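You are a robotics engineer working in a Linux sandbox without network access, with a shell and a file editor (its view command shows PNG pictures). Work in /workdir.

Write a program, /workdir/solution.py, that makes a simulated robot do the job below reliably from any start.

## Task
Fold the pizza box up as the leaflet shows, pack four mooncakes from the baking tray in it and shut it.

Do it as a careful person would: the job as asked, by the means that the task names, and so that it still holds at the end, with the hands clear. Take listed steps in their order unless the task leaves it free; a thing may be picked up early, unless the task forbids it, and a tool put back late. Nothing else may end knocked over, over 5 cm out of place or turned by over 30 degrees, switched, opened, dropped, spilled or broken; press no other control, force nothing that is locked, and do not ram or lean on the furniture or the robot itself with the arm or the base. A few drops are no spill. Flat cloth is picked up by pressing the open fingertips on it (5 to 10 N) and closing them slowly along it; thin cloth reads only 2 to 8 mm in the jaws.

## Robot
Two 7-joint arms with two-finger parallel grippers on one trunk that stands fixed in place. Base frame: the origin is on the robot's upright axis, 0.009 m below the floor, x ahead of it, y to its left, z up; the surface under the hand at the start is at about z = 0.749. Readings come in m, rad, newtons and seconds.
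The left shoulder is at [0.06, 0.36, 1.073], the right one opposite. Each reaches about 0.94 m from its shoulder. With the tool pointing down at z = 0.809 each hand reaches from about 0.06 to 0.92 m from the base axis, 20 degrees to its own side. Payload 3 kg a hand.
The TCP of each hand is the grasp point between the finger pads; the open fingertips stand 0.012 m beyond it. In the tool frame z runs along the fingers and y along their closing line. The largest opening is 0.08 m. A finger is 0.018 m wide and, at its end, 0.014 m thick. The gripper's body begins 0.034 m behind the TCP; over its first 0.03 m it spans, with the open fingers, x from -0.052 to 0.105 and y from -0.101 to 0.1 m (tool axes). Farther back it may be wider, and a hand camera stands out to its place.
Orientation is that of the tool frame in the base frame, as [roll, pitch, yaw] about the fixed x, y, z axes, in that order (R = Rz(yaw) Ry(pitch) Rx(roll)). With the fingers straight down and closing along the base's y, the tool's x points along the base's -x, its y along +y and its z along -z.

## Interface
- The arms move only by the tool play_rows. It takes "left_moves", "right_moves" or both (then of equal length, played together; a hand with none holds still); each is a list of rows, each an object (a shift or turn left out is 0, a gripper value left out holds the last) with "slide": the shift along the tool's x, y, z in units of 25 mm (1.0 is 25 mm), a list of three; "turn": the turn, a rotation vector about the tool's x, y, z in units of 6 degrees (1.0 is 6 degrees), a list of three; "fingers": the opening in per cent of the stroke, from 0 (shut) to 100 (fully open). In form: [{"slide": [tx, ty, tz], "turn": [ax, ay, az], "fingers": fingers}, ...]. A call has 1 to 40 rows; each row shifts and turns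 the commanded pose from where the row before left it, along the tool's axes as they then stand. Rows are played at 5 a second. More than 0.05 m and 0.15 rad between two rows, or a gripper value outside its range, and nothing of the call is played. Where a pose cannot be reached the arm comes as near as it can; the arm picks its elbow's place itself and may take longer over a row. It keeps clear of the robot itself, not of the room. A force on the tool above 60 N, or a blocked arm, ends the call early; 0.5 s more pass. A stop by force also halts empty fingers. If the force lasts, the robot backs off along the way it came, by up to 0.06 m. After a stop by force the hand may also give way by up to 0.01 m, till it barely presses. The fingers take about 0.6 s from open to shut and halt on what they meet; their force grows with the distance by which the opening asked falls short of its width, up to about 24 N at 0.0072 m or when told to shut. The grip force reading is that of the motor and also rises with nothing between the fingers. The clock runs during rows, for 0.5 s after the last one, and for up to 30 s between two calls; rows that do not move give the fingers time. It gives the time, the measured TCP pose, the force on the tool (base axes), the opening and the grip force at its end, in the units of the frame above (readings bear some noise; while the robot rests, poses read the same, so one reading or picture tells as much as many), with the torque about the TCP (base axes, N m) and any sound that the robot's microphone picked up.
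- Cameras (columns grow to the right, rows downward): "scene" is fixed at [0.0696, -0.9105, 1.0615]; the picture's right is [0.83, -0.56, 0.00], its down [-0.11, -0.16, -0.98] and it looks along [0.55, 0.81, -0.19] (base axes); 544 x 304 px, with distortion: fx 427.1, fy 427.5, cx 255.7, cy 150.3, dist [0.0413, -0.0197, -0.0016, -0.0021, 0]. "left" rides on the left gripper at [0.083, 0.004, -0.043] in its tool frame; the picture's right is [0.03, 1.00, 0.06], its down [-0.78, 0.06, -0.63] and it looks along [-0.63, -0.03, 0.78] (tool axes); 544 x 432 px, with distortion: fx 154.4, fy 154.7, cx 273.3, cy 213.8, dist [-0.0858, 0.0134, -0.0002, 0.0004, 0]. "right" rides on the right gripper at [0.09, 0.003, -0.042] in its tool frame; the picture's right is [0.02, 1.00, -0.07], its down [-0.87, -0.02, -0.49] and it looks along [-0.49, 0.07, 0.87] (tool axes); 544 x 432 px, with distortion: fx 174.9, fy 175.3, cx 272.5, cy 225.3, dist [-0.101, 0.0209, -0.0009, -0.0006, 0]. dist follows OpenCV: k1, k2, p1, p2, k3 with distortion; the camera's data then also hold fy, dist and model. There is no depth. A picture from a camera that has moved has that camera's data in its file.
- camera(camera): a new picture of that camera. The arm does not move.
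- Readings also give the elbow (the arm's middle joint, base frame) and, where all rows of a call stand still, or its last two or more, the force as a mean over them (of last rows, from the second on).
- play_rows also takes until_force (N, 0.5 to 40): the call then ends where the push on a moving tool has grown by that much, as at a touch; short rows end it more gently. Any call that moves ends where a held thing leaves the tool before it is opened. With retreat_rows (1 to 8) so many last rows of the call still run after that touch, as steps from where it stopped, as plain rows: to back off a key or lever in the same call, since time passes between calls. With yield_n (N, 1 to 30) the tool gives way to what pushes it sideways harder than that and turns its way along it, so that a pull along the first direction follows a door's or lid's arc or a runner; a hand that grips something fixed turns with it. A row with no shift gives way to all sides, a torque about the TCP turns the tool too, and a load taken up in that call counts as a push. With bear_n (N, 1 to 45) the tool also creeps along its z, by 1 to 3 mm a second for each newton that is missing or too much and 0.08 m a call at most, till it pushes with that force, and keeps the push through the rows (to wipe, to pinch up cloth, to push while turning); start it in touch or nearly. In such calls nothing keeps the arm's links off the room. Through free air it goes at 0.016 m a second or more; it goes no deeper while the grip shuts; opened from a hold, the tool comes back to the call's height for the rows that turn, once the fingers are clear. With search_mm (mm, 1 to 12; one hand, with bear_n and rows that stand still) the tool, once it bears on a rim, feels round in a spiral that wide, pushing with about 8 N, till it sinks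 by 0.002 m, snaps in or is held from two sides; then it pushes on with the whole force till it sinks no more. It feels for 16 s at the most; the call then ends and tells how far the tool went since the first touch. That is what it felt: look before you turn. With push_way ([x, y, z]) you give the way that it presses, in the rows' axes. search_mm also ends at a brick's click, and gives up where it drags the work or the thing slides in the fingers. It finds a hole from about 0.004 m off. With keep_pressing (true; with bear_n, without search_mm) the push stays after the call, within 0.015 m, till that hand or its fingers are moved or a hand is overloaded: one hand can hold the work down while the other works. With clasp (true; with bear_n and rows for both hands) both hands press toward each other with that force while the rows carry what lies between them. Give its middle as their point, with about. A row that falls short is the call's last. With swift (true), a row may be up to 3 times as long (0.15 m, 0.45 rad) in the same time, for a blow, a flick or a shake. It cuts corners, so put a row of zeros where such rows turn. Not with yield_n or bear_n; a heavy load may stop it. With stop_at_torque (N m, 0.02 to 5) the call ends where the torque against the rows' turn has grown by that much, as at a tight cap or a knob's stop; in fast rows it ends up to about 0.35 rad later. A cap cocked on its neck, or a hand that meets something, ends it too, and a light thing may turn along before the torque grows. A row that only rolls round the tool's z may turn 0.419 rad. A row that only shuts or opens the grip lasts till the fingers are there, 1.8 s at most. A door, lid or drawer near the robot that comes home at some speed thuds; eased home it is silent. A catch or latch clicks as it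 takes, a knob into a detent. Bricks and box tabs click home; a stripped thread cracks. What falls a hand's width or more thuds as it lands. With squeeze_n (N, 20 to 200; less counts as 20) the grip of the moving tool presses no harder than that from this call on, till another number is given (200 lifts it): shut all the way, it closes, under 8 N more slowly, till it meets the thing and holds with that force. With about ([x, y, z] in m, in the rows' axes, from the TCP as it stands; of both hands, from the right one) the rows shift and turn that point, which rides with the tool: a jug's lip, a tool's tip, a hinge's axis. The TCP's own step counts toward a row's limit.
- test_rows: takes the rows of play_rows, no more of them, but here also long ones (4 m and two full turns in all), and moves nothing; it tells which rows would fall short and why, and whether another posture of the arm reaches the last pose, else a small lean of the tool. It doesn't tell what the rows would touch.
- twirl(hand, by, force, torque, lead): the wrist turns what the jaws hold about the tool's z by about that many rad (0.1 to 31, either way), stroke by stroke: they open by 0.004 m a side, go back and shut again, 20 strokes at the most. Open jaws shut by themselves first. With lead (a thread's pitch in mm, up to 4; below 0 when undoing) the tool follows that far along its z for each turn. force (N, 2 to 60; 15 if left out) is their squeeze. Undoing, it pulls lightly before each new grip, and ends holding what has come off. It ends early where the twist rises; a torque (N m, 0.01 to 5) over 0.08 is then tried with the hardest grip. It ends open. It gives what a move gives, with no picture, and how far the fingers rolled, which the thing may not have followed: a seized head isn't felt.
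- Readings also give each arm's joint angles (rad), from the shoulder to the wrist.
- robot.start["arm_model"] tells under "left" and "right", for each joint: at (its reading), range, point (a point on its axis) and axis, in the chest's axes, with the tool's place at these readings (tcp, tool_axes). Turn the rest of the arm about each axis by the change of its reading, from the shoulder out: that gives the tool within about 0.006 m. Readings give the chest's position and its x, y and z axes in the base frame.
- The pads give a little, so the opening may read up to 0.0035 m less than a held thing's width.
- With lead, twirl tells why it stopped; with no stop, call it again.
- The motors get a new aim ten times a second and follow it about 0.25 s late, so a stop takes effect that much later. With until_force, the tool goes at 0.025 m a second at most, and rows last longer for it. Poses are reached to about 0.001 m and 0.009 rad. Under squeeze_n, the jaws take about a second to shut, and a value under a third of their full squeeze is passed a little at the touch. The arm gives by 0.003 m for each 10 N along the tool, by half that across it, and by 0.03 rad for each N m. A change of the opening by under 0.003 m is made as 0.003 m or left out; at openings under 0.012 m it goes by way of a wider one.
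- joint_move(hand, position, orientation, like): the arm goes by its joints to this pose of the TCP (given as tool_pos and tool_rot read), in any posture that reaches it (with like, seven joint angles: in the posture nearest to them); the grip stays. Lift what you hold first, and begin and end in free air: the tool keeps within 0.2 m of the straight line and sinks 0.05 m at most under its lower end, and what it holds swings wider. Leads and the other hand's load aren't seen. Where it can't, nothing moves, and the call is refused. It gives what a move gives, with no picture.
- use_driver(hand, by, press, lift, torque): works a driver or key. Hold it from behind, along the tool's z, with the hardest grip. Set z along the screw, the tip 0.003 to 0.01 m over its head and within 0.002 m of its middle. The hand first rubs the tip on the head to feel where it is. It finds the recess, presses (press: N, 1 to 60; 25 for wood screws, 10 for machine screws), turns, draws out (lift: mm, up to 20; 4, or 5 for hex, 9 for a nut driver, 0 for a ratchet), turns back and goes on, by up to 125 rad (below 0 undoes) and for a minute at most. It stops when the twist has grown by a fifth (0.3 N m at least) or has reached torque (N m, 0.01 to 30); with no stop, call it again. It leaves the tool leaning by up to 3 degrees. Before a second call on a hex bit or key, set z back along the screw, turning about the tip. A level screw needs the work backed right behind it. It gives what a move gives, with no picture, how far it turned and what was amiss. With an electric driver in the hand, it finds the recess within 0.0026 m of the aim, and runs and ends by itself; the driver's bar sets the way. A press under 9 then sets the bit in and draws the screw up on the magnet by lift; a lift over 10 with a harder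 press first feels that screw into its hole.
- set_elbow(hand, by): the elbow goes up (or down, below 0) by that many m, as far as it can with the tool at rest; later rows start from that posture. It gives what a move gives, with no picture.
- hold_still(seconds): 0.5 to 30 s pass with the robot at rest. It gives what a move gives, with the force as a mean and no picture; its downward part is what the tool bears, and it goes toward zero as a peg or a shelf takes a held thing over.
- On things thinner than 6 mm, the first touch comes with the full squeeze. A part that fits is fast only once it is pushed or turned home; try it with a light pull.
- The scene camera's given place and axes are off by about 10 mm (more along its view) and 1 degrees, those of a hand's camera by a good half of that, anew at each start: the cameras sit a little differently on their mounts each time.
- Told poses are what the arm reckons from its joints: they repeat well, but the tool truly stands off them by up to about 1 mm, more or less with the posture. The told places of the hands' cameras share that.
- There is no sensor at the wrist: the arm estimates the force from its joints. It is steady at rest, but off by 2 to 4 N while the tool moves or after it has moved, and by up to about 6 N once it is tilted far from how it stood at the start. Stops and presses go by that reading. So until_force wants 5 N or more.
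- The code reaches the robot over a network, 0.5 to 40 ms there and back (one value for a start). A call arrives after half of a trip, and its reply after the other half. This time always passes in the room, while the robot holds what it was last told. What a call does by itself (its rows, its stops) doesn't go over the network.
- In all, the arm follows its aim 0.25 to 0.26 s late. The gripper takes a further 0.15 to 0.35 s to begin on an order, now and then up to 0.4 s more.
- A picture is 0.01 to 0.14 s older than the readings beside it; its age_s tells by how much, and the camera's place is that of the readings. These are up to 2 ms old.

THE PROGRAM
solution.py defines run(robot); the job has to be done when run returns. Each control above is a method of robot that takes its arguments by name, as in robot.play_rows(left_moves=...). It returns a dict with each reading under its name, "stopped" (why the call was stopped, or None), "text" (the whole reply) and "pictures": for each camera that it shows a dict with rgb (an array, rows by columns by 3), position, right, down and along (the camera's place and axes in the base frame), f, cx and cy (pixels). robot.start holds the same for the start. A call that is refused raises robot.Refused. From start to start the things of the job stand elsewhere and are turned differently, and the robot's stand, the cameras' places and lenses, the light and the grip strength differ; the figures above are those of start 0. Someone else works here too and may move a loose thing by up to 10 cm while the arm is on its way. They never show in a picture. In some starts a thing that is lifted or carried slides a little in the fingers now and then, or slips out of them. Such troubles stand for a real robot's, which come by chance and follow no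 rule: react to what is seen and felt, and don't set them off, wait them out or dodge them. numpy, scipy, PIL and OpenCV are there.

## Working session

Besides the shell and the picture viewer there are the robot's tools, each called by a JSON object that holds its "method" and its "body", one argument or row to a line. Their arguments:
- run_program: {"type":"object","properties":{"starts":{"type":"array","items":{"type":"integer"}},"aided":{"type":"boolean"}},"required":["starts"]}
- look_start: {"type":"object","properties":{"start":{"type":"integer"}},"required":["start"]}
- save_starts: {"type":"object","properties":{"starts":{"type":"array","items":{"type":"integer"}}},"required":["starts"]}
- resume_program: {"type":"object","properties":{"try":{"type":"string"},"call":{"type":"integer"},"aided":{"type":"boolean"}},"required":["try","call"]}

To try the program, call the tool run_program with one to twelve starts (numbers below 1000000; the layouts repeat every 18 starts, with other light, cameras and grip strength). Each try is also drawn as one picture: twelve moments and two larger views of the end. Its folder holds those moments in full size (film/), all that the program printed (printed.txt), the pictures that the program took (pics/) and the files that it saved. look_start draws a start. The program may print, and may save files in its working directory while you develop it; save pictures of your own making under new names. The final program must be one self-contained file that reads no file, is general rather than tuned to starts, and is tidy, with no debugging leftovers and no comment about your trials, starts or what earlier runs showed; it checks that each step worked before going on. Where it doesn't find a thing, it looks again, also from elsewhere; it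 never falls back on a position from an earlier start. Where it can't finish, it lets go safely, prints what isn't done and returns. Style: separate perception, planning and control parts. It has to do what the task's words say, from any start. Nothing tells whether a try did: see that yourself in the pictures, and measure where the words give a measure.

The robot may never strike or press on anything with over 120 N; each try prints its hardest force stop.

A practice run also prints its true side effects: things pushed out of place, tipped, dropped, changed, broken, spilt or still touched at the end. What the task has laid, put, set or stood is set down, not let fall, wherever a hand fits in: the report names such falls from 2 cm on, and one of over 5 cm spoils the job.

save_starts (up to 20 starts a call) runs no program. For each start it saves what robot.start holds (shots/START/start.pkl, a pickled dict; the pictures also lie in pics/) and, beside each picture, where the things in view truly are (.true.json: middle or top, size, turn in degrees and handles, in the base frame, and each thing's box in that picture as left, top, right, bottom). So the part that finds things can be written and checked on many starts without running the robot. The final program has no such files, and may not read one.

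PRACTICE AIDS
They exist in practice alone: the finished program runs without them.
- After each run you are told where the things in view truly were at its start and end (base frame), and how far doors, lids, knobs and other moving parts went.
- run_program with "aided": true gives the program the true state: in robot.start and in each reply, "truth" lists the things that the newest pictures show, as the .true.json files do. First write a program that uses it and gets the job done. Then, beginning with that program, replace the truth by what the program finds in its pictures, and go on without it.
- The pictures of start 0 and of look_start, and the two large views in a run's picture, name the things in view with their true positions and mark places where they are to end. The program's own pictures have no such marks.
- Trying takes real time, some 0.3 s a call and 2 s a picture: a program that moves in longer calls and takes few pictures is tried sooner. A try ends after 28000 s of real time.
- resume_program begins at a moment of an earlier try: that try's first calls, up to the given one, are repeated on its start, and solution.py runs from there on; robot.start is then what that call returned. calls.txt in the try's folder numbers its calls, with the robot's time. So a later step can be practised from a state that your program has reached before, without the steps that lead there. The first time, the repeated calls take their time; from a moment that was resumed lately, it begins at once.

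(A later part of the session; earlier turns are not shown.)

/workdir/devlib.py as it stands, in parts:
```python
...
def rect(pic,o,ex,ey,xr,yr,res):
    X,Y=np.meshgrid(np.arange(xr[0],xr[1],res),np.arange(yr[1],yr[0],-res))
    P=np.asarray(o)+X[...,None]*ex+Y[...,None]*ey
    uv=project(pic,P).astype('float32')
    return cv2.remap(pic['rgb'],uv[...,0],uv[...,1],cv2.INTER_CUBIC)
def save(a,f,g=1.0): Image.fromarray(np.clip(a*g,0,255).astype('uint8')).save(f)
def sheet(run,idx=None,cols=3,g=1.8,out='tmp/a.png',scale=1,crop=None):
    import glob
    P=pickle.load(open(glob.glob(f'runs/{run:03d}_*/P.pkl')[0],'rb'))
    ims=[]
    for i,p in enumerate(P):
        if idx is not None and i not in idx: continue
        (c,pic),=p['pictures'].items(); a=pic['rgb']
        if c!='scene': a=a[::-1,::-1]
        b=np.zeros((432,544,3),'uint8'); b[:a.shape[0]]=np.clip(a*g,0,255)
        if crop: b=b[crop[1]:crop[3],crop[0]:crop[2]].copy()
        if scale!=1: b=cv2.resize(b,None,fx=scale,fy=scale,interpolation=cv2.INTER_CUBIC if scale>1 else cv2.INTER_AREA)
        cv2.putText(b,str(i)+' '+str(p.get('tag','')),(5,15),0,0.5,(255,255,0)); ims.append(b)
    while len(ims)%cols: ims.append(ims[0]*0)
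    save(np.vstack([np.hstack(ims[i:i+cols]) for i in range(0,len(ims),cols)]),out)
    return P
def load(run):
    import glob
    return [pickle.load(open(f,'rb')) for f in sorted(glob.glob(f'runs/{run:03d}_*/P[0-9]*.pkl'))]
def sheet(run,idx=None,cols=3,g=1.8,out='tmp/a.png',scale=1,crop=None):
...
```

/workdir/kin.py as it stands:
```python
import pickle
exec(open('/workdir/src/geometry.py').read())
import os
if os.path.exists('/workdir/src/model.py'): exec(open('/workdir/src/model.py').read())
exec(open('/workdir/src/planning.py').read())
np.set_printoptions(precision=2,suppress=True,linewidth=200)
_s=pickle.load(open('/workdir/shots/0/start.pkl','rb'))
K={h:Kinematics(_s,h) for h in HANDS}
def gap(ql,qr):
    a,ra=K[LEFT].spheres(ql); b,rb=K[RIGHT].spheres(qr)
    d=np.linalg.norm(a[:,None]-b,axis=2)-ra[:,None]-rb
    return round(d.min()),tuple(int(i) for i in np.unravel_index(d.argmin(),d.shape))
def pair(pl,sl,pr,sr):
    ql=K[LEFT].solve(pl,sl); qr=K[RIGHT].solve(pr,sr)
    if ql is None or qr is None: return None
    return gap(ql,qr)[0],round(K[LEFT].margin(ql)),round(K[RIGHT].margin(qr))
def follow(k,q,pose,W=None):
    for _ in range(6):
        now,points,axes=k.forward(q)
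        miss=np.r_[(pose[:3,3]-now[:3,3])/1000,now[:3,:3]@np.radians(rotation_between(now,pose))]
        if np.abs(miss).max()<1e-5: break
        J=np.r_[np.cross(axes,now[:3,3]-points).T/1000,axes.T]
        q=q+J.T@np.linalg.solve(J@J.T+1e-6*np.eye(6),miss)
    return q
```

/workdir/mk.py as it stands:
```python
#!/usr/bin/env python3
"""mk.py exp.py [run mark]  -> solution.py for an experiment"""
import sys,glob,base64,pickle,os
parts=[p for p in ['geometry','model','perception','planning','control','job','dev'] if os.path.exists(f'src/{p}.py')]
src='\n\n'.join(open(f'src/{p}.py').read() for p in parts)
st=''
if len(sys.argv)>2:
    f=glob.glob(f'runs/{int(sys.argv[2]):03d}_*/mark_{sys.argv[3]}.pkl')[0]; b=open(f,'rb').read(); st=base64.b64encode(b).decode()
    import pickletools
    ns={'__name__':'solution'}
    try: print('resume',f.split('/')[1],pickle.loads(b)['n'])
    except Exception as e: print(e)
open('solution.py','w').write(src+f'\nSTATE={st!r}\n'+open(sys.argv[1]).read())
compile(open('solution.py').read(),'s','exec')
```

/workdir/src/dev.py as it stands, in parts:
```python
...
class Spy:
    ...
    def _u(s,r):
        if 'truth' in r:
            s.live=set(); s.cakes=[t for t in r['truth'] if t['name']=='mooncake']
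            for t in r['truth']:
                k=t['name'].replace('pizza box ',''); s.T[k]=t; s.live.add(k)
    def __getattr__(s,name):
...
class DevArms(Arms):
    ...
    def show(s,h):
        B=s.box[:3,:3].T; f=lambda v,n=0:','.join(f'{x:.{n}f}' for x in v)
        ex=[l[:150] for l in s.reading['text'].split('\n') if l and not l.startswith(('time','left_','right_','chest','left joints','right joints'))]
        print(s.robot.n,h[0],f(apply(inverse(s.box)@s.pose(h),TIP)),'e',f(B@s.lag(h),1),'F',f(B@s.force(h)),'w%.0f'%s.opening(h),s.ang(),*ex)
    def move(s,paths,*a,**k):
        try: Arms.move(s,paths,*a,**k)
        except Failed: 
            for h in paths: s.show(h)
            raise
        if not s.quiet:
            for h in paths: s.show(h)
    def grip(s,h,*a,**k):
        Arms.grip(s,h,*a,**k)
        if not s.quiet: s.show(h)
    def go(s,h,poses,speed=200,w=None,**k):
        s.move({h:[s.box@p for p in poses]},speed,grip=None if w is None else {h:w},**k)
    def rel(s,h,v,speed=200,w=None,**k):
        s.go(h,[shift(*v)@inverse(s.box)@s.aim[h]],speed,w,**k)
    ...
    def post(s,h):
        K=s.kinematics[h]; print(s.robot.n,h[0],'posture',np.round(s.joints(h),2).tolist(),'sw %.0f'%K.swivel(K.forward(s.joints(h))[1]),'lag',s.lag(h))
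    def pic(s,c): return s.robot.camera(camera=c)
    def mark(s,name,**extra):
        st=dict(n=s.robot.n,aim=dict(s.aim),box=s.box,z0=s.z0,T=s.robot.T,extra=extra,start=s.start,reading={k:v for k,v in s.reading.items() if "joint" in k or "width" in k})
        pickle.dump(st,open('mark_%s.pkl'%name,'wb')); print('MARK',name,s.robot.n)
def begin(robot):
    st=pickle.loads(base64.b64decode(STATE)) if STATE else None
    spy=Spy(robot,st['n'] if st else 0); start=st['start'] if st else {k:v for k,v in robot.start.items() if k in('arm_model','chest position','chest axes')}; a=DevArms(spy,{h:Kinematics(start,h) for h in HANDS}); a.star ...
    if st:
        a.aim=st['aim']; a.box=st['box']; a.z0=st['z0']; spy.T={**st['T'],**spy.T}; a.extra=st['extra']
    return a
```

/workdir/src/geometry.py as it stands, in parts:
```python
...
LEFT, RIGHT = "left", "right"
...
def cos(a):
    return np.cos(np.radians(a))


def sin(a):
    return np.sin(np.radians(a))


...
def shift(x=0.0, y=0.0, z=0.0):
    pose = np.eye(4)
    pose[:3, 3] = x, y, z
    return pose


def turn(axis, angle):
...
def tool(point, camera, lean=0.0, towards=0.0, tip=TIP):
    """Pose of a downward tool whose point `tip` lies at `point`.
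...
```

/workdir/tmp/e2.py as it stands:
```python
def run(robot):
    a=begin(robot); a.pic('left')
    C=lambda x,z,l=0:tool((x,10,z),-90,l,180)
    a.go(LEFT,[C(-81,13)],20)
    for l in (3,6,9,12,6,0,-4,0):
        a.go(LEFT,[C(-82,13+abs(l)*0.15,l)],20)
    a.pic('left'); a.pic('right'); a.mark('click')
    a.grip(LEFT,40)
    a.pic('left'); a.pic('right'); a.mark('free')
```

```bash
cd /workdir && cat > tmp/steps2.py <<'E'
def FRONT(t=0,z=0): return shift(-88,0,z)@turn('y',-t)@shift(88,0,0)@tool((-83,10,13),-90,0,180)
def back_ear(a,sy,w=17):
    def at(ph,z=28,s=32):
        off=1.5+9*abs(sin(ph))+7*abs(cos(ph))
        return tool((83.2+s*cos(ph)+off*sin(ph),sy*(81.6-s*sin(ph)+off*cos(ph)),z),0,25,0,tip=(0,sy*27,12))
    S=lambda x,w,z=28:tool((x,sy*(83.1-w/2),z),0,25,0)
    a.go(RIGHT,[at(-25,65),at(-25)],w=40)
    a.go(RIGHT,[at(ph) for ph in range(-15,91,15)]+[S(60,32)],80); a.show(RIGHT)
    a.go(RIGHT,[S(60,w)],15,w=w); a.grip(RIGHT,w); a.show(RIGHT)
    a.go(RIGHT,[S(60,32)],15,w=40)
    a.go(RIGHT,[S(95,32),S(95,32,65)],100); a.show(RIGHT)
def LIDP(bw,lid,t=0): return shift(-88,0,0)@turn('y',-t)@shift(88+86.6,0,1.5)@turn('y',-bw)@shift(48,0,0)@turn('y',-lid)
def WING(sy,psi,miss=0,a0=132,d=27,g=45,back=0):
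    # hand on the wing's front corner, in the lid's frame
    return shift(a0,sy*77,0)@turn('x',sy*psi)@shift(0,sy*d,0)@turn('x',sy*(miss-90))@tool((0,0,0),0,90-g,0,tip=(0,0,back))
def FLAP(psi,miss=0,y=0,d=26,back=0):
    return shift(163.9,y,0)@turn('y',-psi)@tool((d,0,0),-90,90-miss,0,tip=(0,0,back))
E
cat tmp/steps2.py > tmp/e2.py; cat >> tmp/e2.py <<'E'
def run(robot):
    a=begin(robot); a.quiet=True
    a.go(LEFT,[FRONT(0,-2)],20)
    a.grip(RIGHT,30); a.rel(RIGHT,(10,0,50)); a.show(LEFT)
    back_ear(a,1); a.pic('right'); a.show(RIGHT)
    back_ear(a,-1); a.pic('right'); a.show(RIGHT); a.mark('bears')
    a.go(RIGHT,[tool((330,0,250),0,25,0)]); a.pic('right'); a.pic('scene'); a.post(RIGHT)
    T=25
    a.quiet=False
    a.go(LEFT,[FRONT(T/2),FRONT(T)],50)
    a.go(RIGHT,[LIDP(-2,-1,T)@WING(1,0,35,back=60)],w=70); a.pic('right'); a.pic('scene')
    a.go(RIGHT,[LIDP(-2,-1,T)@WING(1,0,35)],60); a.pic('right'); a.pic('scene'); a.mark('fork')
    a.grip(RIGHT,0)
    a.move({LEFT:[a.box@FRONT(T*(1-s),-2*s) for s in (.25,.5,.75,1)],RIGHT:[a.box@LIDP(45*s,0,T*(1-s))@WING(1,30,5) for s in (.25,.5,.75,1)]},60)
    a.go(RIGHT,[LIDP(b,5)@WING(1,30,5) for b in (55,65,75,85,90)],60); a.pic('right'); a.pic('scene')
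    a.go(RIGHT,[LIDP(b,3)@WING(1,30,5) for b in (80,70,60,45)],60); a.mark('raised')
    a.go(RIGHT,[LIDP(45,3)@WING(1,p,5) for p in (45,60,75,90,100)],60); a.pic('right'); a.pic('scene')
    a.go(RIGHT,[LIDP(45,3)@WING(1,p) for p in (90,70,50)],60)
    a.grip(RIGHT,60)
    a.go(RIGHT,[LIDP(45,3)@WING(1,50,back=70)],100); a.pic('right'); a.pic('scene'); a.mark('lw')
    a.go(RIGHT,[LIDP(45,3)@WING(1,90,back=90),LIDP(45,3)@WING(-1,90,back=90),LIDP(45,3)@WING(-1,0,45,back=70)],w=70)
    a.go(RIGHT,[LIDP(45,3)@WING(-1,0,45)],60); a.pic('right'); a.pic('scene')
    a.grip(RIGHT,0)
    a.go(RIGHT,[LIDP(45,3)@WING(-1,p,5) for p in (45,60,75,90,100)],60); a.pic('right'); a.pic('scene')
    a.go(RIGHT,[LIDP(45,3)@WING(-1,p) for p in (90,70,50)],60)
    a.grip(RIGHT,60)
    a.go(RIGHT,[LIDP(45,3)@WING(-1,50,back=70)],100); a.pic('right'); a.pic('scene'); a.mark('rw')
E
./mk.py tmp/e2.py 33 click && python3 dry.py v
```

```text
resume 033_start0 121
dry ok 175122 l gap (34, (25, 33)) margin (56, 'l2') low 57 trunk 169 err 0 sw [-1, 51]
123 r gap (34, (25, 33)) margin (38, 'r2') low 21 trunk 512 err 0 sw [-1, 51]
124 r gap (36, (26, 33)) margin (40, 'r2') low 46 trunk 514 err 0 sw [-1, 51]
125 r gap (68, (26, 33)) margin (32, 'r2') low 25 trunk 552 err 0 sw [-1, 57]
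126 r gap (37, (26, 21)) margin (32, 'r2') low 25 trunk 513 err 0 sw [-1, 54]
127 r gap (38, (26, 21)) margin (36, 'r2') low 25 trunk 515 err 0 sw [-1, 54]
128 r gap (42, (26, 21)) margin (36, 'r2') low 25 trunk 519 err 0 sw [-1, 54]
129 r gap (37, (26, 21)) margin (37, 'r2') low 25 trunk 513 err 0 sw [-1, 54]
130 r gap (50, (26, 21)) margin (37, 'r2') low 25 trunk 523 err 0 sw [-1, 55]
132 r gap (59, (26, 21)) margin (9, 'r4') low 25 trunk 419 err 0 sw [-1, 46]
133 r gap (46, (26, 25)) margin (13, 'r4') low 25 trunk 428 err 0 sw [-1, 48]
134 r gap (46, (26, 25)) margin (20, 'r4') low 25 trunk 425 err 0 sw [-1, 48]
135 r gap (46, (26, 25)) margin (20, 'r4') low 25 trunk 425 err 0 sw [-1, 48]
136 r gap (46, (26, 25)) margin (20, 'r4') low 25 trunk 427 err 0 sw [-1, 48]
137 r gap (63, (26, 25)) margin (19, 'r4') low 25 trunk 439 err 0 sw [-1, 50]
139 r gap (106, (26, 21)) margin (21, 'r4') low 85 trunk 471 err 0 sw [-1, 60]
142 l gap (355, (26, 21)) margin (38, 'l6') low 13 trunk 181 err 0 sw [17, 60]
143 r gap (328, (26, 33)) margin (33, 'r2') low 128 trunk 543 err 0 sw [17, 50]
146 r gap (278, (26, 33)) margin (34, 'r2') low 89 trunk 547 err 0 sw [17, 50]
149 r gap (278, (26, 33)) margin (36, 'r2') low 89 trunk 554 err 0 sw [17, 50]
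150 lr gap (174, (26, 33)) margin (39, 'r2') low 19 trunk 162 err 0 sw [-2, 42]
151 r gap (25, (18, 33)) margin (47, 'r2') low 117 trunk 408 err 0 sw [-2, 33]
154 r gap (31, (17, 33)) margin (47, 'r2') low 115 trunk 414 err 0 sw [-2, 41]
155 r gap (140, (26, 21)) margin (38, 'r4') low 124 trunk 481 err 0 sw [-2, 36]
158 r gap (143, (26, 21)) margin (41, 'r4') low 135 trunk 479 err 0 sw [-2, 39]
159 r gap (159, (26, 33)) margin (53, 'r2') low 135 trunk 496 err 0 sw [-2, 39]
160 r gap (171, (26, 33)) margin (54, 'r2') low 150 trunk 484 err 0 sw [-2, 39]
163 r gap (161, (16, 21)) margin (-3, 'r4') low 176 trunk 405 err 0 sw [-2, 67]
164 r gap (175, (26, 25)) margin (-2, 'r4') low 115 trunk 411 err 0 sw [-2, 64]
167 r gap (175, (26, 25)) margin (6, 'r4') low 115 trunk 443 err 0 sw [-2, 64]
168 r gap (146, (26, 21)) margin (6, 'r4') low 124 trunk 432 err 0 sw [-2, 49]
171 r gap (150, (26, 21)) margin (6, 'r4') low 135 trunk 433 err 0 sw [-2, 63]
172 r gap (164, (26, 25)) margin (6, 'r4') low 135 trunk 435 err 0 sw [-2, 63]
173 r gap (177, (26, 25)) margin (-2, 'r4') low 150 trunk 400 err 0 sw [-2, 65]
```

```bash
cd /workdir && ls shots/0 shots/0/pics && python3 - <<'E'
import json,glob,numpy as np,pickle,cv2
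from devlib import *
tiles=[]
for s in range(18):
    T={}; cakes=[]
    for f in glob.glob(f'shots/{s}/pics/*.true.json'):
        j=json.load(open(f)); L=j if isinstance(j,list) else j.get('things',j)
        for t in L:
            if t['name']=='mooncake': cakes.append(tuple(t['centre']))
            else: T[t['name']]=t
    cakes=sorted(set(cakes)); b=T['pizza box']; l=T.get('box leaflet')
    print(s,'box',np.round(np.array(b['centre'])*1000),round(b['yaw']+90-360*(b['yaw']>0)),'leaf',l and (np.round(np.array(l['centre'])*1000),round(l['yaw']+90),l.get('size')),'cakes',len(cakes),np.round(np.mean(cakes,0)*1000) if cakes else None,[k for k in T if not k.startswith('pizza') and k!='box leaflet'])
    st=pickle.load(open(f'shots/{s}/start.pkl','rb')); z=b['centre'][2]-0.0015
    ims={c:rect(st['pictures'][c],[0,0,z],np.array([0,-1,0]),np.array([1,0,0]),(-0.6,0.75),(0.2,1.0),0.003) for c in ('left','right')}
    im=ims['right'].copy(); im[:,:190]=ims['left'][:,:190]
    im=np.clip(im*1.5,0,255).astype('uint8')
    for x in (0.4,0.6,0.8): cv2.line(im,(0,int((1-x)/.003)),(450,int((1-x)/.003)),(0,255,0),1)
    for y in (0.3,0,-0.3): cv2.line(im,(int((0.6-y)/.003),0),(int((0.6-y)/.003),300),(0,255,0),1)
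    cv2.putText(im,str(s),(5,20),0,0.7,(255,0,0),2); tiles.append(im)
tiles+= [tiles[0]*0]*2
save(np.vstack([np.hstack(tiles[i:i+4]) for i in range(0,20,4)]),'tmp/a.png')
E
```

```text
shots/0:
pics
start.pkl

shots/0/pics:
000_left.json
000_left.png
000_left.true.json
000_right.json
000_right.png
000_right.true.json
000_scene.json
000_scene.png
000_scene.true.json
0 box [ 562. -139.  750.] -69 leaf (array([809., -42., 882.]), 10, [0.42, 0.193, 0.265]) cakes 4 [494. 200. 764.] []
1 box [492. -52. 736.] -70 leaf (array([793.,  57., 867.]), 14, [0.42, 0.193, 0.265]) cakes 4 [476. 342. 750.] ['baking tray']
2 box [ 503. -211.  739.] -106 leaf None cakes 4 [636. 112. 752.] ['baking tray']
3 box [ 547. -152.  750.] -84 leaf None cakes 4 [510. 385. 764.] ['baking tray']
4 box [ 556. -194.  734.] -154 leaf (array([ 837., -278.,  866.]), -10, [0.42, 0.193, 0.265]) cakes 4 [606. 130. 748.] ['baking tray']
5 box [557.   0. 749.] -89 leaf None cakes 4 [574. 359. 763.] ['baking tray']
6 box [ 532. -189.  743.] -137 leaf None cakes 4 [596. 109. 757.] []
7 box [ 535. -112.  741.] -95 leaf None cakes 4 [570. 270. 755.] ['baking tray']
8 box [ 532. -240.  750.] -99 leaf None cakes 4 [669.  99. 763.] ['baking tray']
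9 box [ 528. -246.  737.] -66 leaf (array([ 820., -121.,  868.]), 8, [0.42, 0.193, 0.265]) cakes 4 [488. 162. 750.] ['baking tray']
10 box [ 597. -179.  741.] -95 leaf None cakes 4 [702. 158. 755.] []
11 box [ 610. -244.  737.] -98 leaf None cakes 4 [620. 194. 750.] ['baking tray']
12 box [ 549. -170.  736.] -69 leaf None cakes 4 [625. 152. 749.] ['baking tray']
13 box [ 489. -173.  746.] -96 leaf (array([ 848., -337.,  877.]), -21, [0.42, 0.193, 0.265]) cakes 4 [583. 104. 759.] []
14 box [ 641. -210.  741.] -121 leaf None cakes 4 [590. 156. 755.] ['baking tray']
15 box [ 459. -280.  740.] -103 leaf None cakes 4 [417.  56. 754.] []
16 box [491. -81. 750.] -99 leaf None cakes 4 [590. 263. 764.] ['baking tray']
17 box [ 475. -211.  733.] -112 leaf None cakes 4 [536. 147. 747.] ['baking tray', 'blue tray']
```

View /workdir/tmp/a.png

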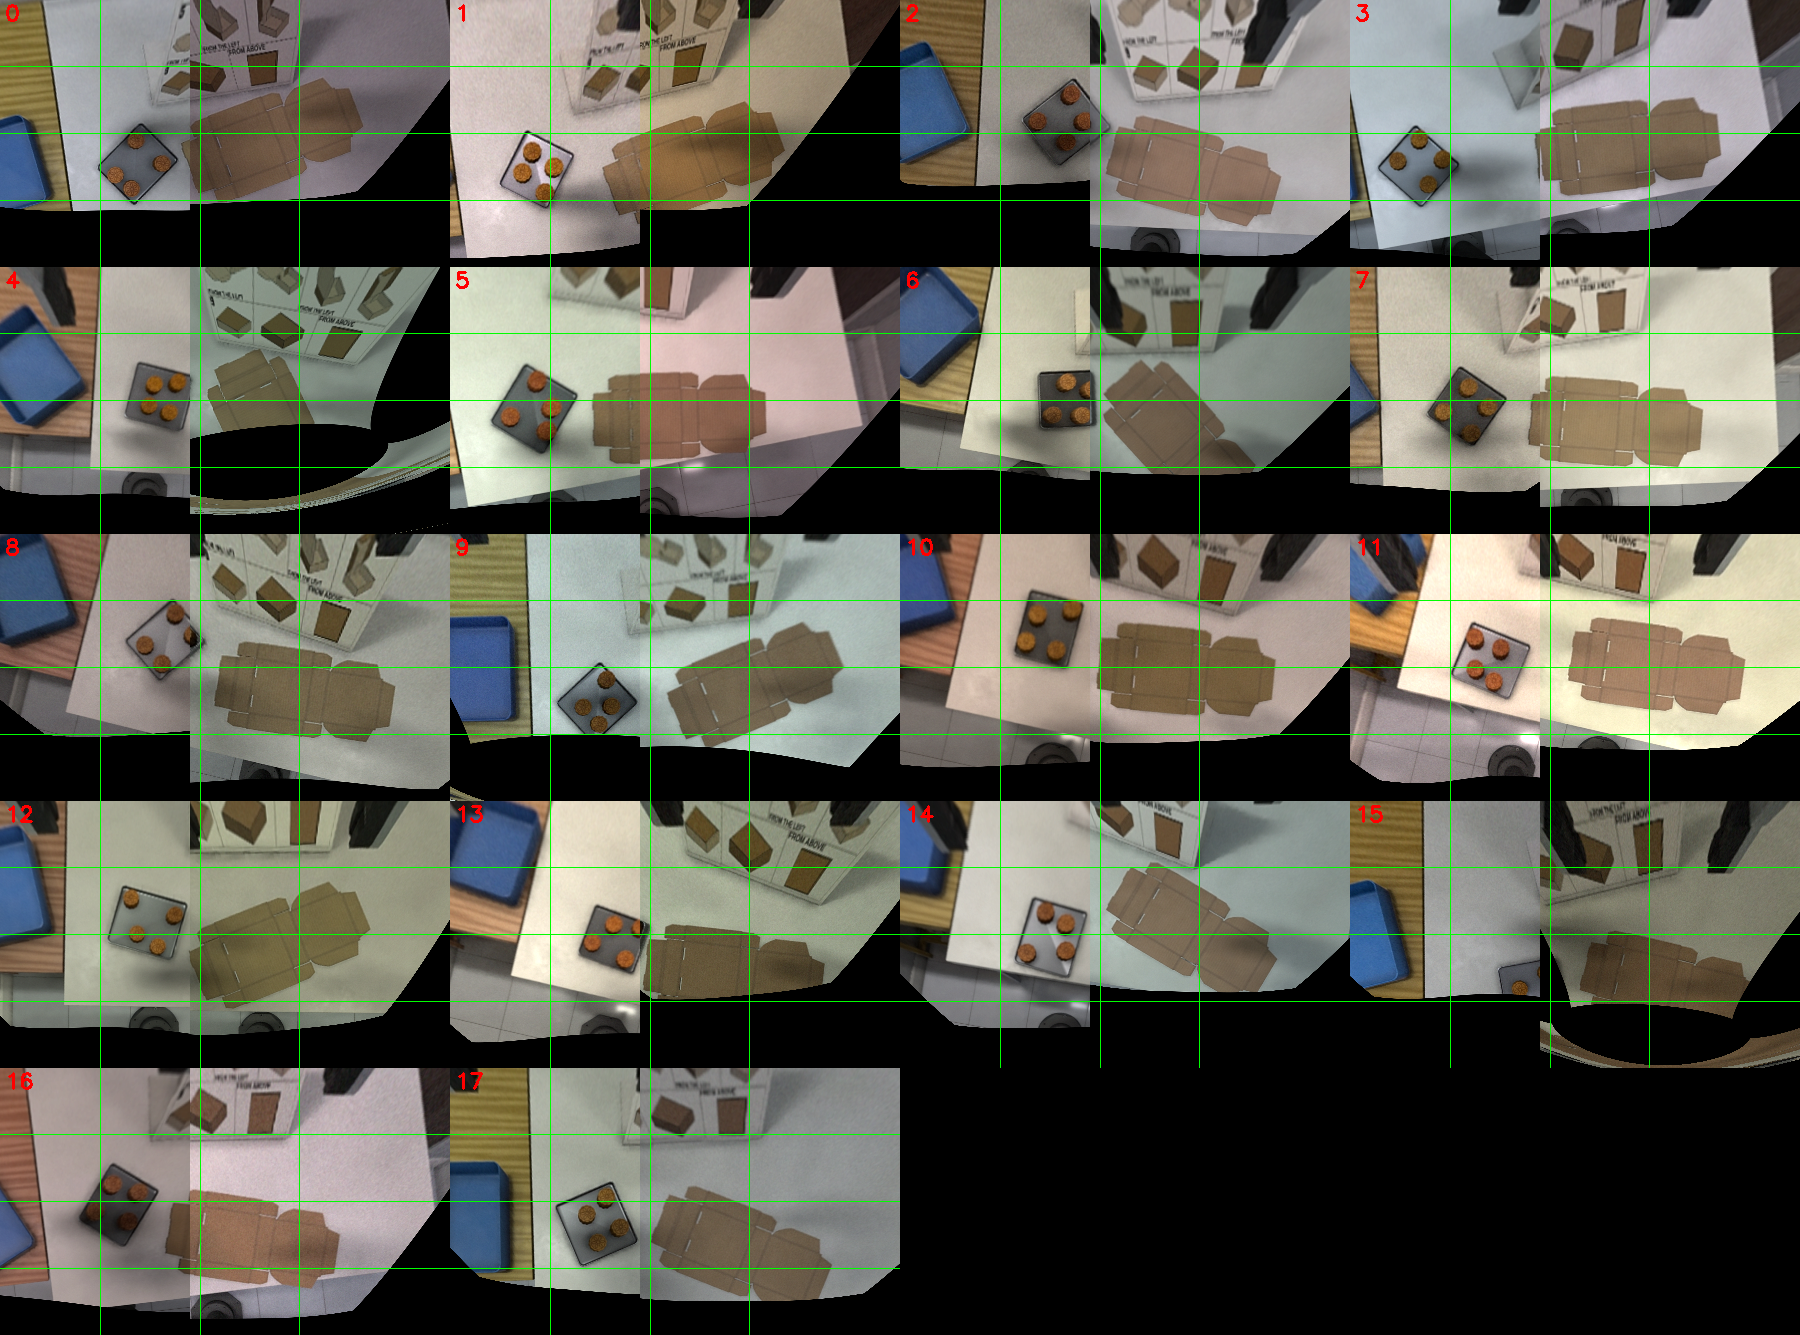

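```bash
cd /workdir && python3 - <<'E'
s=open('tmp/e2.py').read()
s=s.replace("    a.go(LEFT,[FRONT(T/2),FRONT(T)],50)\n","    a.go(LEFT,[FRONT(5,4)],50); a.box=a.box@shift(0,80,0)\n    a.go(LEFT,[FRONT(T/2,4),FRONT(T)],60)\n")
open('tmp/e2.py','w').write(s)
E
./mk.py tmp/e2.py 33 click && python3 dry.py
```

```text
resume 033_start0 121
dry ok 176122 l gap (34, (25, 33)) margin (56, 'l2') low 57 trunk 169 err 0 sw [-1, 51]
123 r gap (34, (25, 33)) margin (38, 'r2') low 21 trunk 512 err 0 sw [-1, 51]
132 r gap (59, (26, 21)) margin (9, 'r4') low 25 trunk 419 err 0 sw [-1, 46]
144 r gap (201, (3, 5)) margin (-1245, 'r2') low 128 trunk -13 err 948 sw [15, -31]
147 r gap (78, (13, 3)) margin (-11489, 'r4') low 89 trunk 276 err 664 sw [15, -118]
150 r gap (198, (13, 2)) margin (-11489, 'r4') low 89 trunk 486 err 0 sw [15, -118]
151 lr gap (61, (13, 6)) margin (-11481, 'r4') low 19 trunk 198 err 0 sw [-2, -132]
152 r gap (-86, (13, 6)) margin (-11470, 'r4') low 117 trunk 302 err 0 sw [-2, -151]
155 r gap (-80, (13, 6)) margin (-11468, 'r4') low 115 trunk 305 err 0 sw [-2, -133]
156 r gap (1, (13, 6)) margin (-11456, 'r4') low 124 trunk 249 err 0 sw [-2, -151]
159 r gap (0, (13, 6)) margin (-11447, 'r4') low 135 trunk 259 err 0 sw [-2, -139]
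160 r gap (13, (13, 6)) margin (-11447, 'r4') low 135 trunk 352 err 0 sw [-2, -139]
161 r gap (19, (13, 6)) margin (-11463, 'r4') low 150 trunk 360 err 0 sw [-2, -137]
164 r gap (-18, (13, 6)) margin (-11453, 'r4') low 176 trunk 162 err 0 sw [-2, -152]
165 r gap (121, (13, 10)) margin (-11360, 'r4') low 115 trunk 110 err 0 sw [-2, -146]
168 r gap (121, (13, 10)) margin (-11360, 'r4') low 115 trunk 110 err 0 sw [-2, -146]
169 r gap (26, (13, 8)) margin (-11392, 'r4') low 124 trunk 116 err 0 sw [-2, -158]
172 r gap (28, (13, 9)) margin (-11386, 'r4') low 135 trunk 152 err 0 sw [-2, -157]
173 r gap (120, (13, 11)) margin (-11361, 'r4') low 135 trunk 152 err 0 sw [-2, -157]
174 r gap (129, (13, 11)) margin (-11359, 'r4') low 150 trunk 165 err 0 sw [-2, -166]
```

```bash
cd /workdir && python3 - <<'E'
for f in ('tmp/e2.py','tmp/steps2.py'):
    s=open(f).read()
    s=s.replace("a0=132,d=27,g=45","a0=134,d=27,g=40").replace("shift(a0,sy*77,0)","shift(a0+back,sy*77,0)").replace("0,90-g,0,tip=(0,0,back))","0,90-g,0,tip=(0,0,0))")
    s=s.replace("shift(0,80,0)","shift(0,30,0)").replace("WING(1,0,35","WING(1,0,45").replace("WING(1,30,5)","WING(1,35,5)")
    open(f,'w').write(s)
E
./mk.py tmp/e2.py 33 click && python3 dry.py v 2>&1 | tail -22
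```

```text
resume 033_start0 121
137 r gap (63, (26, 25)) margin (19, 'r4') low 25 trunk 439 err 0 sw [-1, 50]
139 r gap (106, (26, 21)) margin (21, 'r4') low 85 trunk 471 err 0 sw [-1, 60]
142 l gap (351, (26, 21)) margin (58, 'l2') low 54 trunk 178 err 0 sw [1, 60]
143 l gap (355, (26, 21)) margin (41, 'l6') low 13 trunk 188 err 0 sw [16, 60]
144 r gap (338, (26, 33)) margin (34, 'r2') low 125 trunk 548 err 0 sw [16, 52]
147 r gap (280, (26, 33)) margin (34, 'r2') low 103 trunk 559 err 0 sw [16, 52]
150 r gap (280, (26, 33)) margin (35, 'r2') low 103 trunk 559 err 0 sw [16, 52]
151 lr gap (175, (26, 33)) margin (37, 'r2') low 19 trunk 176 err 0 sw [-2, 44]
152 r gap (16, (17, 33)) margin (46, 'r2') low 125 trunk 407 err 0 sw [-2, 33]
155 r gap (23, (17, 33)) margin (46, 'r2') low 123 trunk 413 err 0 sw [-2, 43]
156 r gap (148, (26, 21)) margin (44, 'r4') low 129 trunk 502 err 0 sw [-2, 42]
159 r gap (151, (26, 21)) margin (47, 'r4') low 136 trunk 500 err 0 sw [-2, 41]
160 r gap (164, (26, 33)) margin (50, 'r2') low 136 trunk 507 err 0 sw [-2, 41]
161 r gap (180, (26, 33)) margin (50, 'r2') low 149 trunk 500 err 0 sw [-2, 40]
164 r gap (226, (16, 13)) margin (12, 'r4') low 169 trunk 456 err 0 sw [-2, 57]
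165 r gap (179, (26, 25)) margin (11, 'r4') low 117 trunk 465 err 0 sw [-2, 49]
168 r gap (179, (26, 25)) margin (12, 'r4') low 117 trunk 465 err 0 sw [-2, 49]
169 r gap (154, (26, 21)) margin (12, 'r4') low 126 trunk 450 err 0 sw [-2, 37]
172 r gap (157, (26, 21)) margin (12, 'r4') low 136 trunk 450 err 0 sw [-2, 47]
173 r gap (169, (26, 25)) margin (12, 'r4') low 136 trunk 455 err 0 sw [-2, 47]
174 r gap (185, (26, 25)) margin (11, 'r4') low 149 trunk 456 err 0 sw [-2, 54]
dry ok 176
```

```bash
cd /workdir && python3 - <<'E'
s=open('tmp/e2.py').read()
s=s.replace("LIDP(b,5)@WING(1,35,5)","LIDP(b,5)@WING(1,35-(b-45)*.6,5)").replace("LIDP(b,3)@WING(1,35,5)","LIDP(b,3)@WING(1,35-(b-45)*.6,5)")
open('tmp/e2.py','w').write(s)
E
./mk.py tmp/e2.py 33 click && python3 dry.py 2>&1 | tail -22
```

```text
resume 033_start0 121
122 l gap (34, (25, 33)) margin (56, 'l2') low 57 trunk 169 err 0 sw [-1, 51]
123 r gap (34, (25, 33)) margin (38, 'r2') low 21 trunk 512 err 0 sw [-1, 51]
132 r gap (59, (26, 21)) margin (9, 'r4') low 25 trunk 419 err 0 sw [-1, 46]
165 r gap (179, (26, 25)) margin (11, 'r4') low 117 trunk 465 err 0 sw [-2, 49]
174 r gap (185, (26, 25)) margin (11, 'r4') low 149 trunk 456 err 0 sw [-2, 54]
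dry ok 176
```

{"method": "resume_program", "body": {
  "try": "033_start0",
  "call": 121,
  "aided": true
}}

```text
start 0: the program crashed; ended at 216 s after 44 calls; force stops 0; side effects: cake box front is still touched; cake box inner is still touched; picture: runs/034_start0/film.png
truly, at the start (base frame, m): pizza box middle [0.562, -0.139, 0.75], turned -159.0 degrees; mooncake middle [0.57, 0.201, 0.764], turned 138.0 degrees; pizza box inside top [0.562, -0.141, 0.752], turned -159.0 degrees; mooncake middle [0.432, 0.214, 0.764], turned 69.0 degrees; mooncake middle [0.504, 0.127, 0.764], turned -104.0 degrees; mooncake middle [0.471, 0.26, 0.764], turned -56.0 degrees; pizza box left back ear middle [0.699, -0.205, 0.75], turned to 0.0 degrees (shut 90.0, open 0.0); pizza box back wall middle [0.601, -0.243, 0.75], turned to -0.0 degrees (shut 90.0, open 0.0); pizza box left side middle [0.661, -0.102, 0.75], turned to 0.0 degrees (shut 90.0, open 0.0); box leaflet middle [0.809, -0.042, 0.882], turned -80.0 degrees; pizza box left lid wing middle [0.729, -0.311, 0.75], turned to 0.0 degrees (shut 90.0, open 0.0); pizza box lid middle [0.638, -0.342, 0.75], turned to 0.0 degrees (shut 90.0, open 0.0); pizza box right back ear middle [0.502, -0.279, 0.75], turned to 0.0 degrees (shut 90.0, open 0.0); pizza box right side middle [0.463, -0.176, 0.75], turned to 0.0 degrees (shut 90.0, open 0.0); pizza box left front ear middle [0.621, 0.003, 0.75], turned to -0.0 degrees (shut 90.0, open 0.0); pizza box front wall middle [0.523, -0.035, 0.75], turned to -0.0 degrees (shut 90.0, open 0.0)
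truly, at the end (base frame, m): pizza box middle [0.515, -0.213, 0.75], turned -175.0 degrees; mooncake middle [0.57, 0.201, 0.764], turned 138.0 degrees; pizza box inside top [0.515, -0.215, 0.752], turned -175.0 degrees; mooncake middle [0.432, 0.214, 0.764], turned 69.0 degrees; mooncake middle [0.504, 0.127, 0.764], turned -104.0 degrees; mooncake middle [0.471, 0.26, 0.764], turned -56.0 degrees; pizza box front wall middle [0.507, -0.126, 0.775], turned to 89.6 degrees (shut 90.0, open 0.0); pizza box inner wall middle [0.508, -0.133, 0.776], turned to 99.4 degrees (shut 90.0, open 0.0); pizza box wall top middle [0.507, -0.13, 0.799], turned to 81.0 degrees (shut 90.0, open 0.0); pizza box right front ear middle [0.456, -0.134, 0.774], turned to 89.6 degrees (shut 90.0, open 0.0); pizza box left side middle [0.596, -0.206, 0.775], turned to 88.8 degrees (shut 90.0, open 0.0); pizza box right side middle [0.434, -0.22, 0.775], turned to 91.6 degrees (shut 90.0, open 0.0); pizza box right lid wing middle [0.438, -0.423, 0.815], turned to 0.7 degrees (shut 90.0, open 0.0); pizza box lid flap middle [0.541, -0.5, 0.862], turned to -0.0 degrees (shut 90.0, open 0.0); pizza box lid middle [0.533, -0.412, 0.813], turned to -0.5 degrees (shut 90.0, open 0.0); pizza box left back ear middle [0.577, -0.293, 0.775], turned to 85.3 degrees (shut 90.0, open 0.0)
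truly, parts that move: pizza box left back ear turns from 90 (shut) to 0 (open) degrees: 0 at the start, 0 to 158.3 on the way, 85.3 at the end; pizza box back wall turns from 90 (shut) to 0 (open) degrees: -0 at the start, -2.6 to 0.5 on the way, -2.6 at the end; pizza box left side turns from 90 (shut) to 0 (open) degrees: 0 at the start, 0 to 89.7 on the way, 88.8 at the end; pizza box left lid wing turns from 90 (shut) to 0 (open) degrees: 0 at the start, 0 to 103.4 on the way, 50.8 at the end; pizza box lid turns from 90 (shut) to 0 (open) degrees: 0 at the start, -1.4 to 10.6 on the way, -0.5 at the end; pizza box right back ear turns from 90 (shut) to 0 (open) degrees: 0 at the start, -13.6 to 162.8 on the way, 89.9 at the end; pizza box right side turns from 90 (shut) to 0 (open) degrees: 0 at the start, 0 to 91.6 on the way, 91.6 at the end; pizza box left front ear turns from 90 (shut) to 0 (open) degrees: -0 at the start, -0 to 90 on the way, 89.6 at the end
81 IW99 LBE85 RBE~90 BW~-3
MARK fork 149
150 r 232,98,137 e 0.1,-0.5,1.4 F -1,-3,-1 w4 #-7,0,37 y0 t23 LS89 RS92 LFE~90 RFE90 FW90 WT81 IW99 LBE85 RBE~90 BW~-3 LW42
151 l -82,10,14 e 0.5,0.4,2.8 F -3,-3,4 w10 #1,-2,4 y-1 t2 LS89 RS92 LFE~90 RFE90 FW90 WT81 IW99 LBE85 RBE~90 BW~-3 LID11 LW40
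151 r 203,93,133 e 2.0,-0.0,1.5 F 2,-0,-1 w3 #1,-2,4 y-1 t2 LS89 RS92 LFE~90 RFE90 FW90 WT81 IW99 LBE85 RBE~90 BW~-3 LID11 LW40
152 r 75,97,175 e 0.8,0.3,1.2 F -1,3,-2 w3 #2,-3,3 y-2 t1 LS89 RS92 LFE~90 RFE90 FW90 WT81 IW99 LBE89 RBE~90 BW~-3 LID7 LW16
155 r 196,93,136 e -0.2,-0.0,1.1 F -1,1,-2 w3 #1,-2,1 y-1 t0 LS89 RS92 LFE90 RFE90 FW90 WT81 IW99 LBE~89 RBE~90 BW~-3 LID4 LW40
MARK raised 155
156 r 190,74,142 e -0.2,-0.6,0.9 F -4,-0,-2 w3 #2,1,2 y1 t0 LS89 RS92 LFE90 RFE90 FW90 WT81 IW99 LBE~89 RBE~90 BW~-3 LID5 LW103
159 r 193,89,139 e -0.0,-0.5,1.2 F 1,1,2 w3 #1,-2,1 y-1 t0 LS89 RS92 LFE~90 RFE90 FW90 WT81 IW99 LBE85 RBE~90 BW~-3 LID3 LW51
160 r 194,89,139 e 0.5,-0.0,1.3 F -0,-1,1 w60 #1,-1,1 y0 t0 LS89 RS92 LFE~90 RFE90 FW90 WT81 IW99 LBE85 RBE~90 BW~-3 LW51
161 r 240,89,191 e 0.1,-0.5,0.9 F 0,-2,-2 w60 #1,-1,1 y0 t0 LS89 RS92 LFE~90 RFE90 FW90 WT81 IW99 LBE85 RBE~90 BW~-3 LW51
MARK lw 163
164 r 255,-98,178 e -0.5,0.0,1.2 F -0,0,-1 w70 #1,-0,1 y0 t0 LS89 RS92 LFE~90 RFE90 FW90 WT81 IW99 LBE85 RBE~90 BW~-3 LW~51
165 r 253,-99,176 e 0.0,0.0,0.0 F 1,-1,-1 w70 #1,-0,1 y0 t0 LS89 RS92 LFE~90 RFE90 FW90 WT81 IW99 LBE85 RBE~90 BW~-3 LW~51 right hand out of reach, approached as far as the arm can: row 1 (row 1: the arm would meet the robot's body; short by 0.009 m and 0.0 rad)
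Traceback (most recent call last):
  File "solution.py", line 388, in run
    a.go(RIGHT,[LIDP(45,3)@WING(-1,0,45)],60); a.pic('right'); a.pic('scene')
    ~~~~^^^^^^^^^^^^^^^^^^^^^^^^^^^^^^^^^^^^^
  File "solution.py", line 328, in go
    s.move({h:[s.box@p for p in poses]},speed,grip=None if w is None else {h:w},**k)
    ~~~~~~^^^^^^^^^^^^^^^^^^^^^^^^^^^^^^^^^^^^^^^^^^^^^^^^^^^^^^^^^^^^^^^^^^^^^^^^^^
  File "solution.py", line 318, in move
    try: Arms.move(s,paths,*a,**k)
         ~~~~~~~~~^^^^^^^^^^^^^^^^
  File "solution.py", line 245, in move
    raise Failed("a move ended early: %s" % (self.reading["stopped"] or "out of reach"))
<run_path>.Failed: a move ended early: out of reach
```

```bash
cd /workdir && head -22 runs/034_start0/printed.txt; python3 -c "
from devlib import *
sheet(34,cols=4,scale=0.8)
"
```

```text
124 l -81,11,14 e 1.5,0.8,2.7 F 1,1,4 w10 #1,0,1 y0 t0 LS89 RS90 LFE90 RFE90 FW90 WT81 IW100 RBE~-14
126 r 60,66,28 e -0.3,-0.9,0.1 F 0,-1,-2 w40 #1,-1,1 y0 t0 LS89 RS90 LFE90 RFE90 FW90 WT81 IW100 LBE135 RBE-14
128 r 60,74,29 e -0.3,-0.3,0.8 F -1,-3,0 w17 #1,-1,1 y0 t0 LS89 RS90 LFE90 RFE90 FW90 WT81 IW100 LBE158 RBE~-14
130 r 95,66,66 e -0.2,-0.7,0.8 F -0,-2,-1 w40 #1,-1,1 y0 t0 LS89 RS90 LFE90 RFE90 FW90 WT81 IW100 LBE85 RBE~-14
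131 r 95,66,66 e -0.2,-0.7,0.8 F -0,-2,-1 w40 #1,-1,1 y0 t0 LS89 RS90 LFE90 RFE90 FW90 WT81 IW100 LBE85 RBE~-14
133 r 60,-67,29 e 0.5,-0.1,1.0 F 0,-2,-2 w40 #2,1,1 y1 t0 LS89 RS90 LFE90 RFE90 FW90 WT81 IW99 LBE85 RBE137
135 r 60,-75,29 e 0.4,-0.1,1.1 F -0,0,-1 w17 #2,1,1 y1 t0 LS89 RS92 LFE90 RFE90 FW90 WT81 IW99 LBE85 RBE162
137 r 95,-68,67 e 0.4,-1.0,1.5 F -0,-1,-1 w40 #2,1,1 y1 t0 LS89 RS92 LFE90 RFE90 FW90 WT81 IW99 LBE85 RBE90
138 r 95,-68,67 e 0.4,-1.0,1.5 F -0,-1,-1 w40 #2,1,1 y1 t0 LS89 RS92 LFE90 RFE90 FW90 WT81 IW99 LBE85 RBE90
MARK bears 138
141 r posture [-1.95, 0.78, 1.6, 2.15, -0.39, 1.23, -1.75] sw 47 lag [0.1 0.4 1.7]
142 l -84,10,18 e 0.3,0.2,1.1 F -1,-1,-1 w10 #0,-0,13 y0 t5 LS89 RS92 LFE~90 RFE90 FW90 WT81 IW99 LBE85 RBE90 BW-2
143 l -88,11,15 e 0.7,1.0,0.8 F 0,0,0 w10 #-8,-1,38 y0 t25 LS89 RS92 LFE~90 RFE90 FW90 WT81 IW99 LBE85 RBE90 BW-3
144 r 288,99,159 e 0.5,0.1,1.1 F -1,-1,-1 w70 #-8,-2,38 y0 t25 LS89 RS92 LFE~90 RFE90 FW90 WT81 IW99 LBE85 RBE~90 BW~-3
147 r 232,99,136 e 0.7,0.3,0.8 F 1,-2,-3 w70 #-8,-2,38 y0 t25 LS89 RS92 LFE~90 RFE90 FW90 WT81 IW99 LBE85 RBE~90 BW~-3
MARK fork 149
150 r 232,98,137 e 0.1,-0.5,1.4 F -1,-3,-1 w4 #-7,0,37 y0 t23 LS89 RS92 LFE~90 RFE90 FW90 WT81 IW99 LBE85 RBE~90 BW~-3 LW42
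151 l -82,10,14 e 0.5,0.4,2.8 F -3,-3,4 w10 #1,-2,4 y-1 t2 LS89 RS92 LFE~90 RFE90 FW90 WT81 IW99 LBE85 RBE~90 BW~-3 LID11 LW40
151 r 203,93,133 e 2.0,-0.0,1.5 F 2,-0,-1 w3 #1,-2,4 y-1 t2 LS89 RS92 LFE~90 RFE90 FW90 WT81 IW99 LBE85 RBE~90 BW~-3 LID11 LW40
152 r 75,97,175 e 0.8,0.3,1.2 F -1,3,-2 w3 #2,-3,3 y-2 t1 LS89 RS92 LFE~90 RFE90 FW90 WT81 IW99 LBE89 RBE~90 BW~-3 LID7 LW16
155 r 196,93,136 e -0.2,-0.0,1.1 F -1,1,-2 w3 #1,-2,1 y-1 t0 LS89 RS92 LFE90 RFE90 FW90 WT81 IW99 LBE~89 RBE~90 BW~-3 LID4 LW40
MARK raised 155
```

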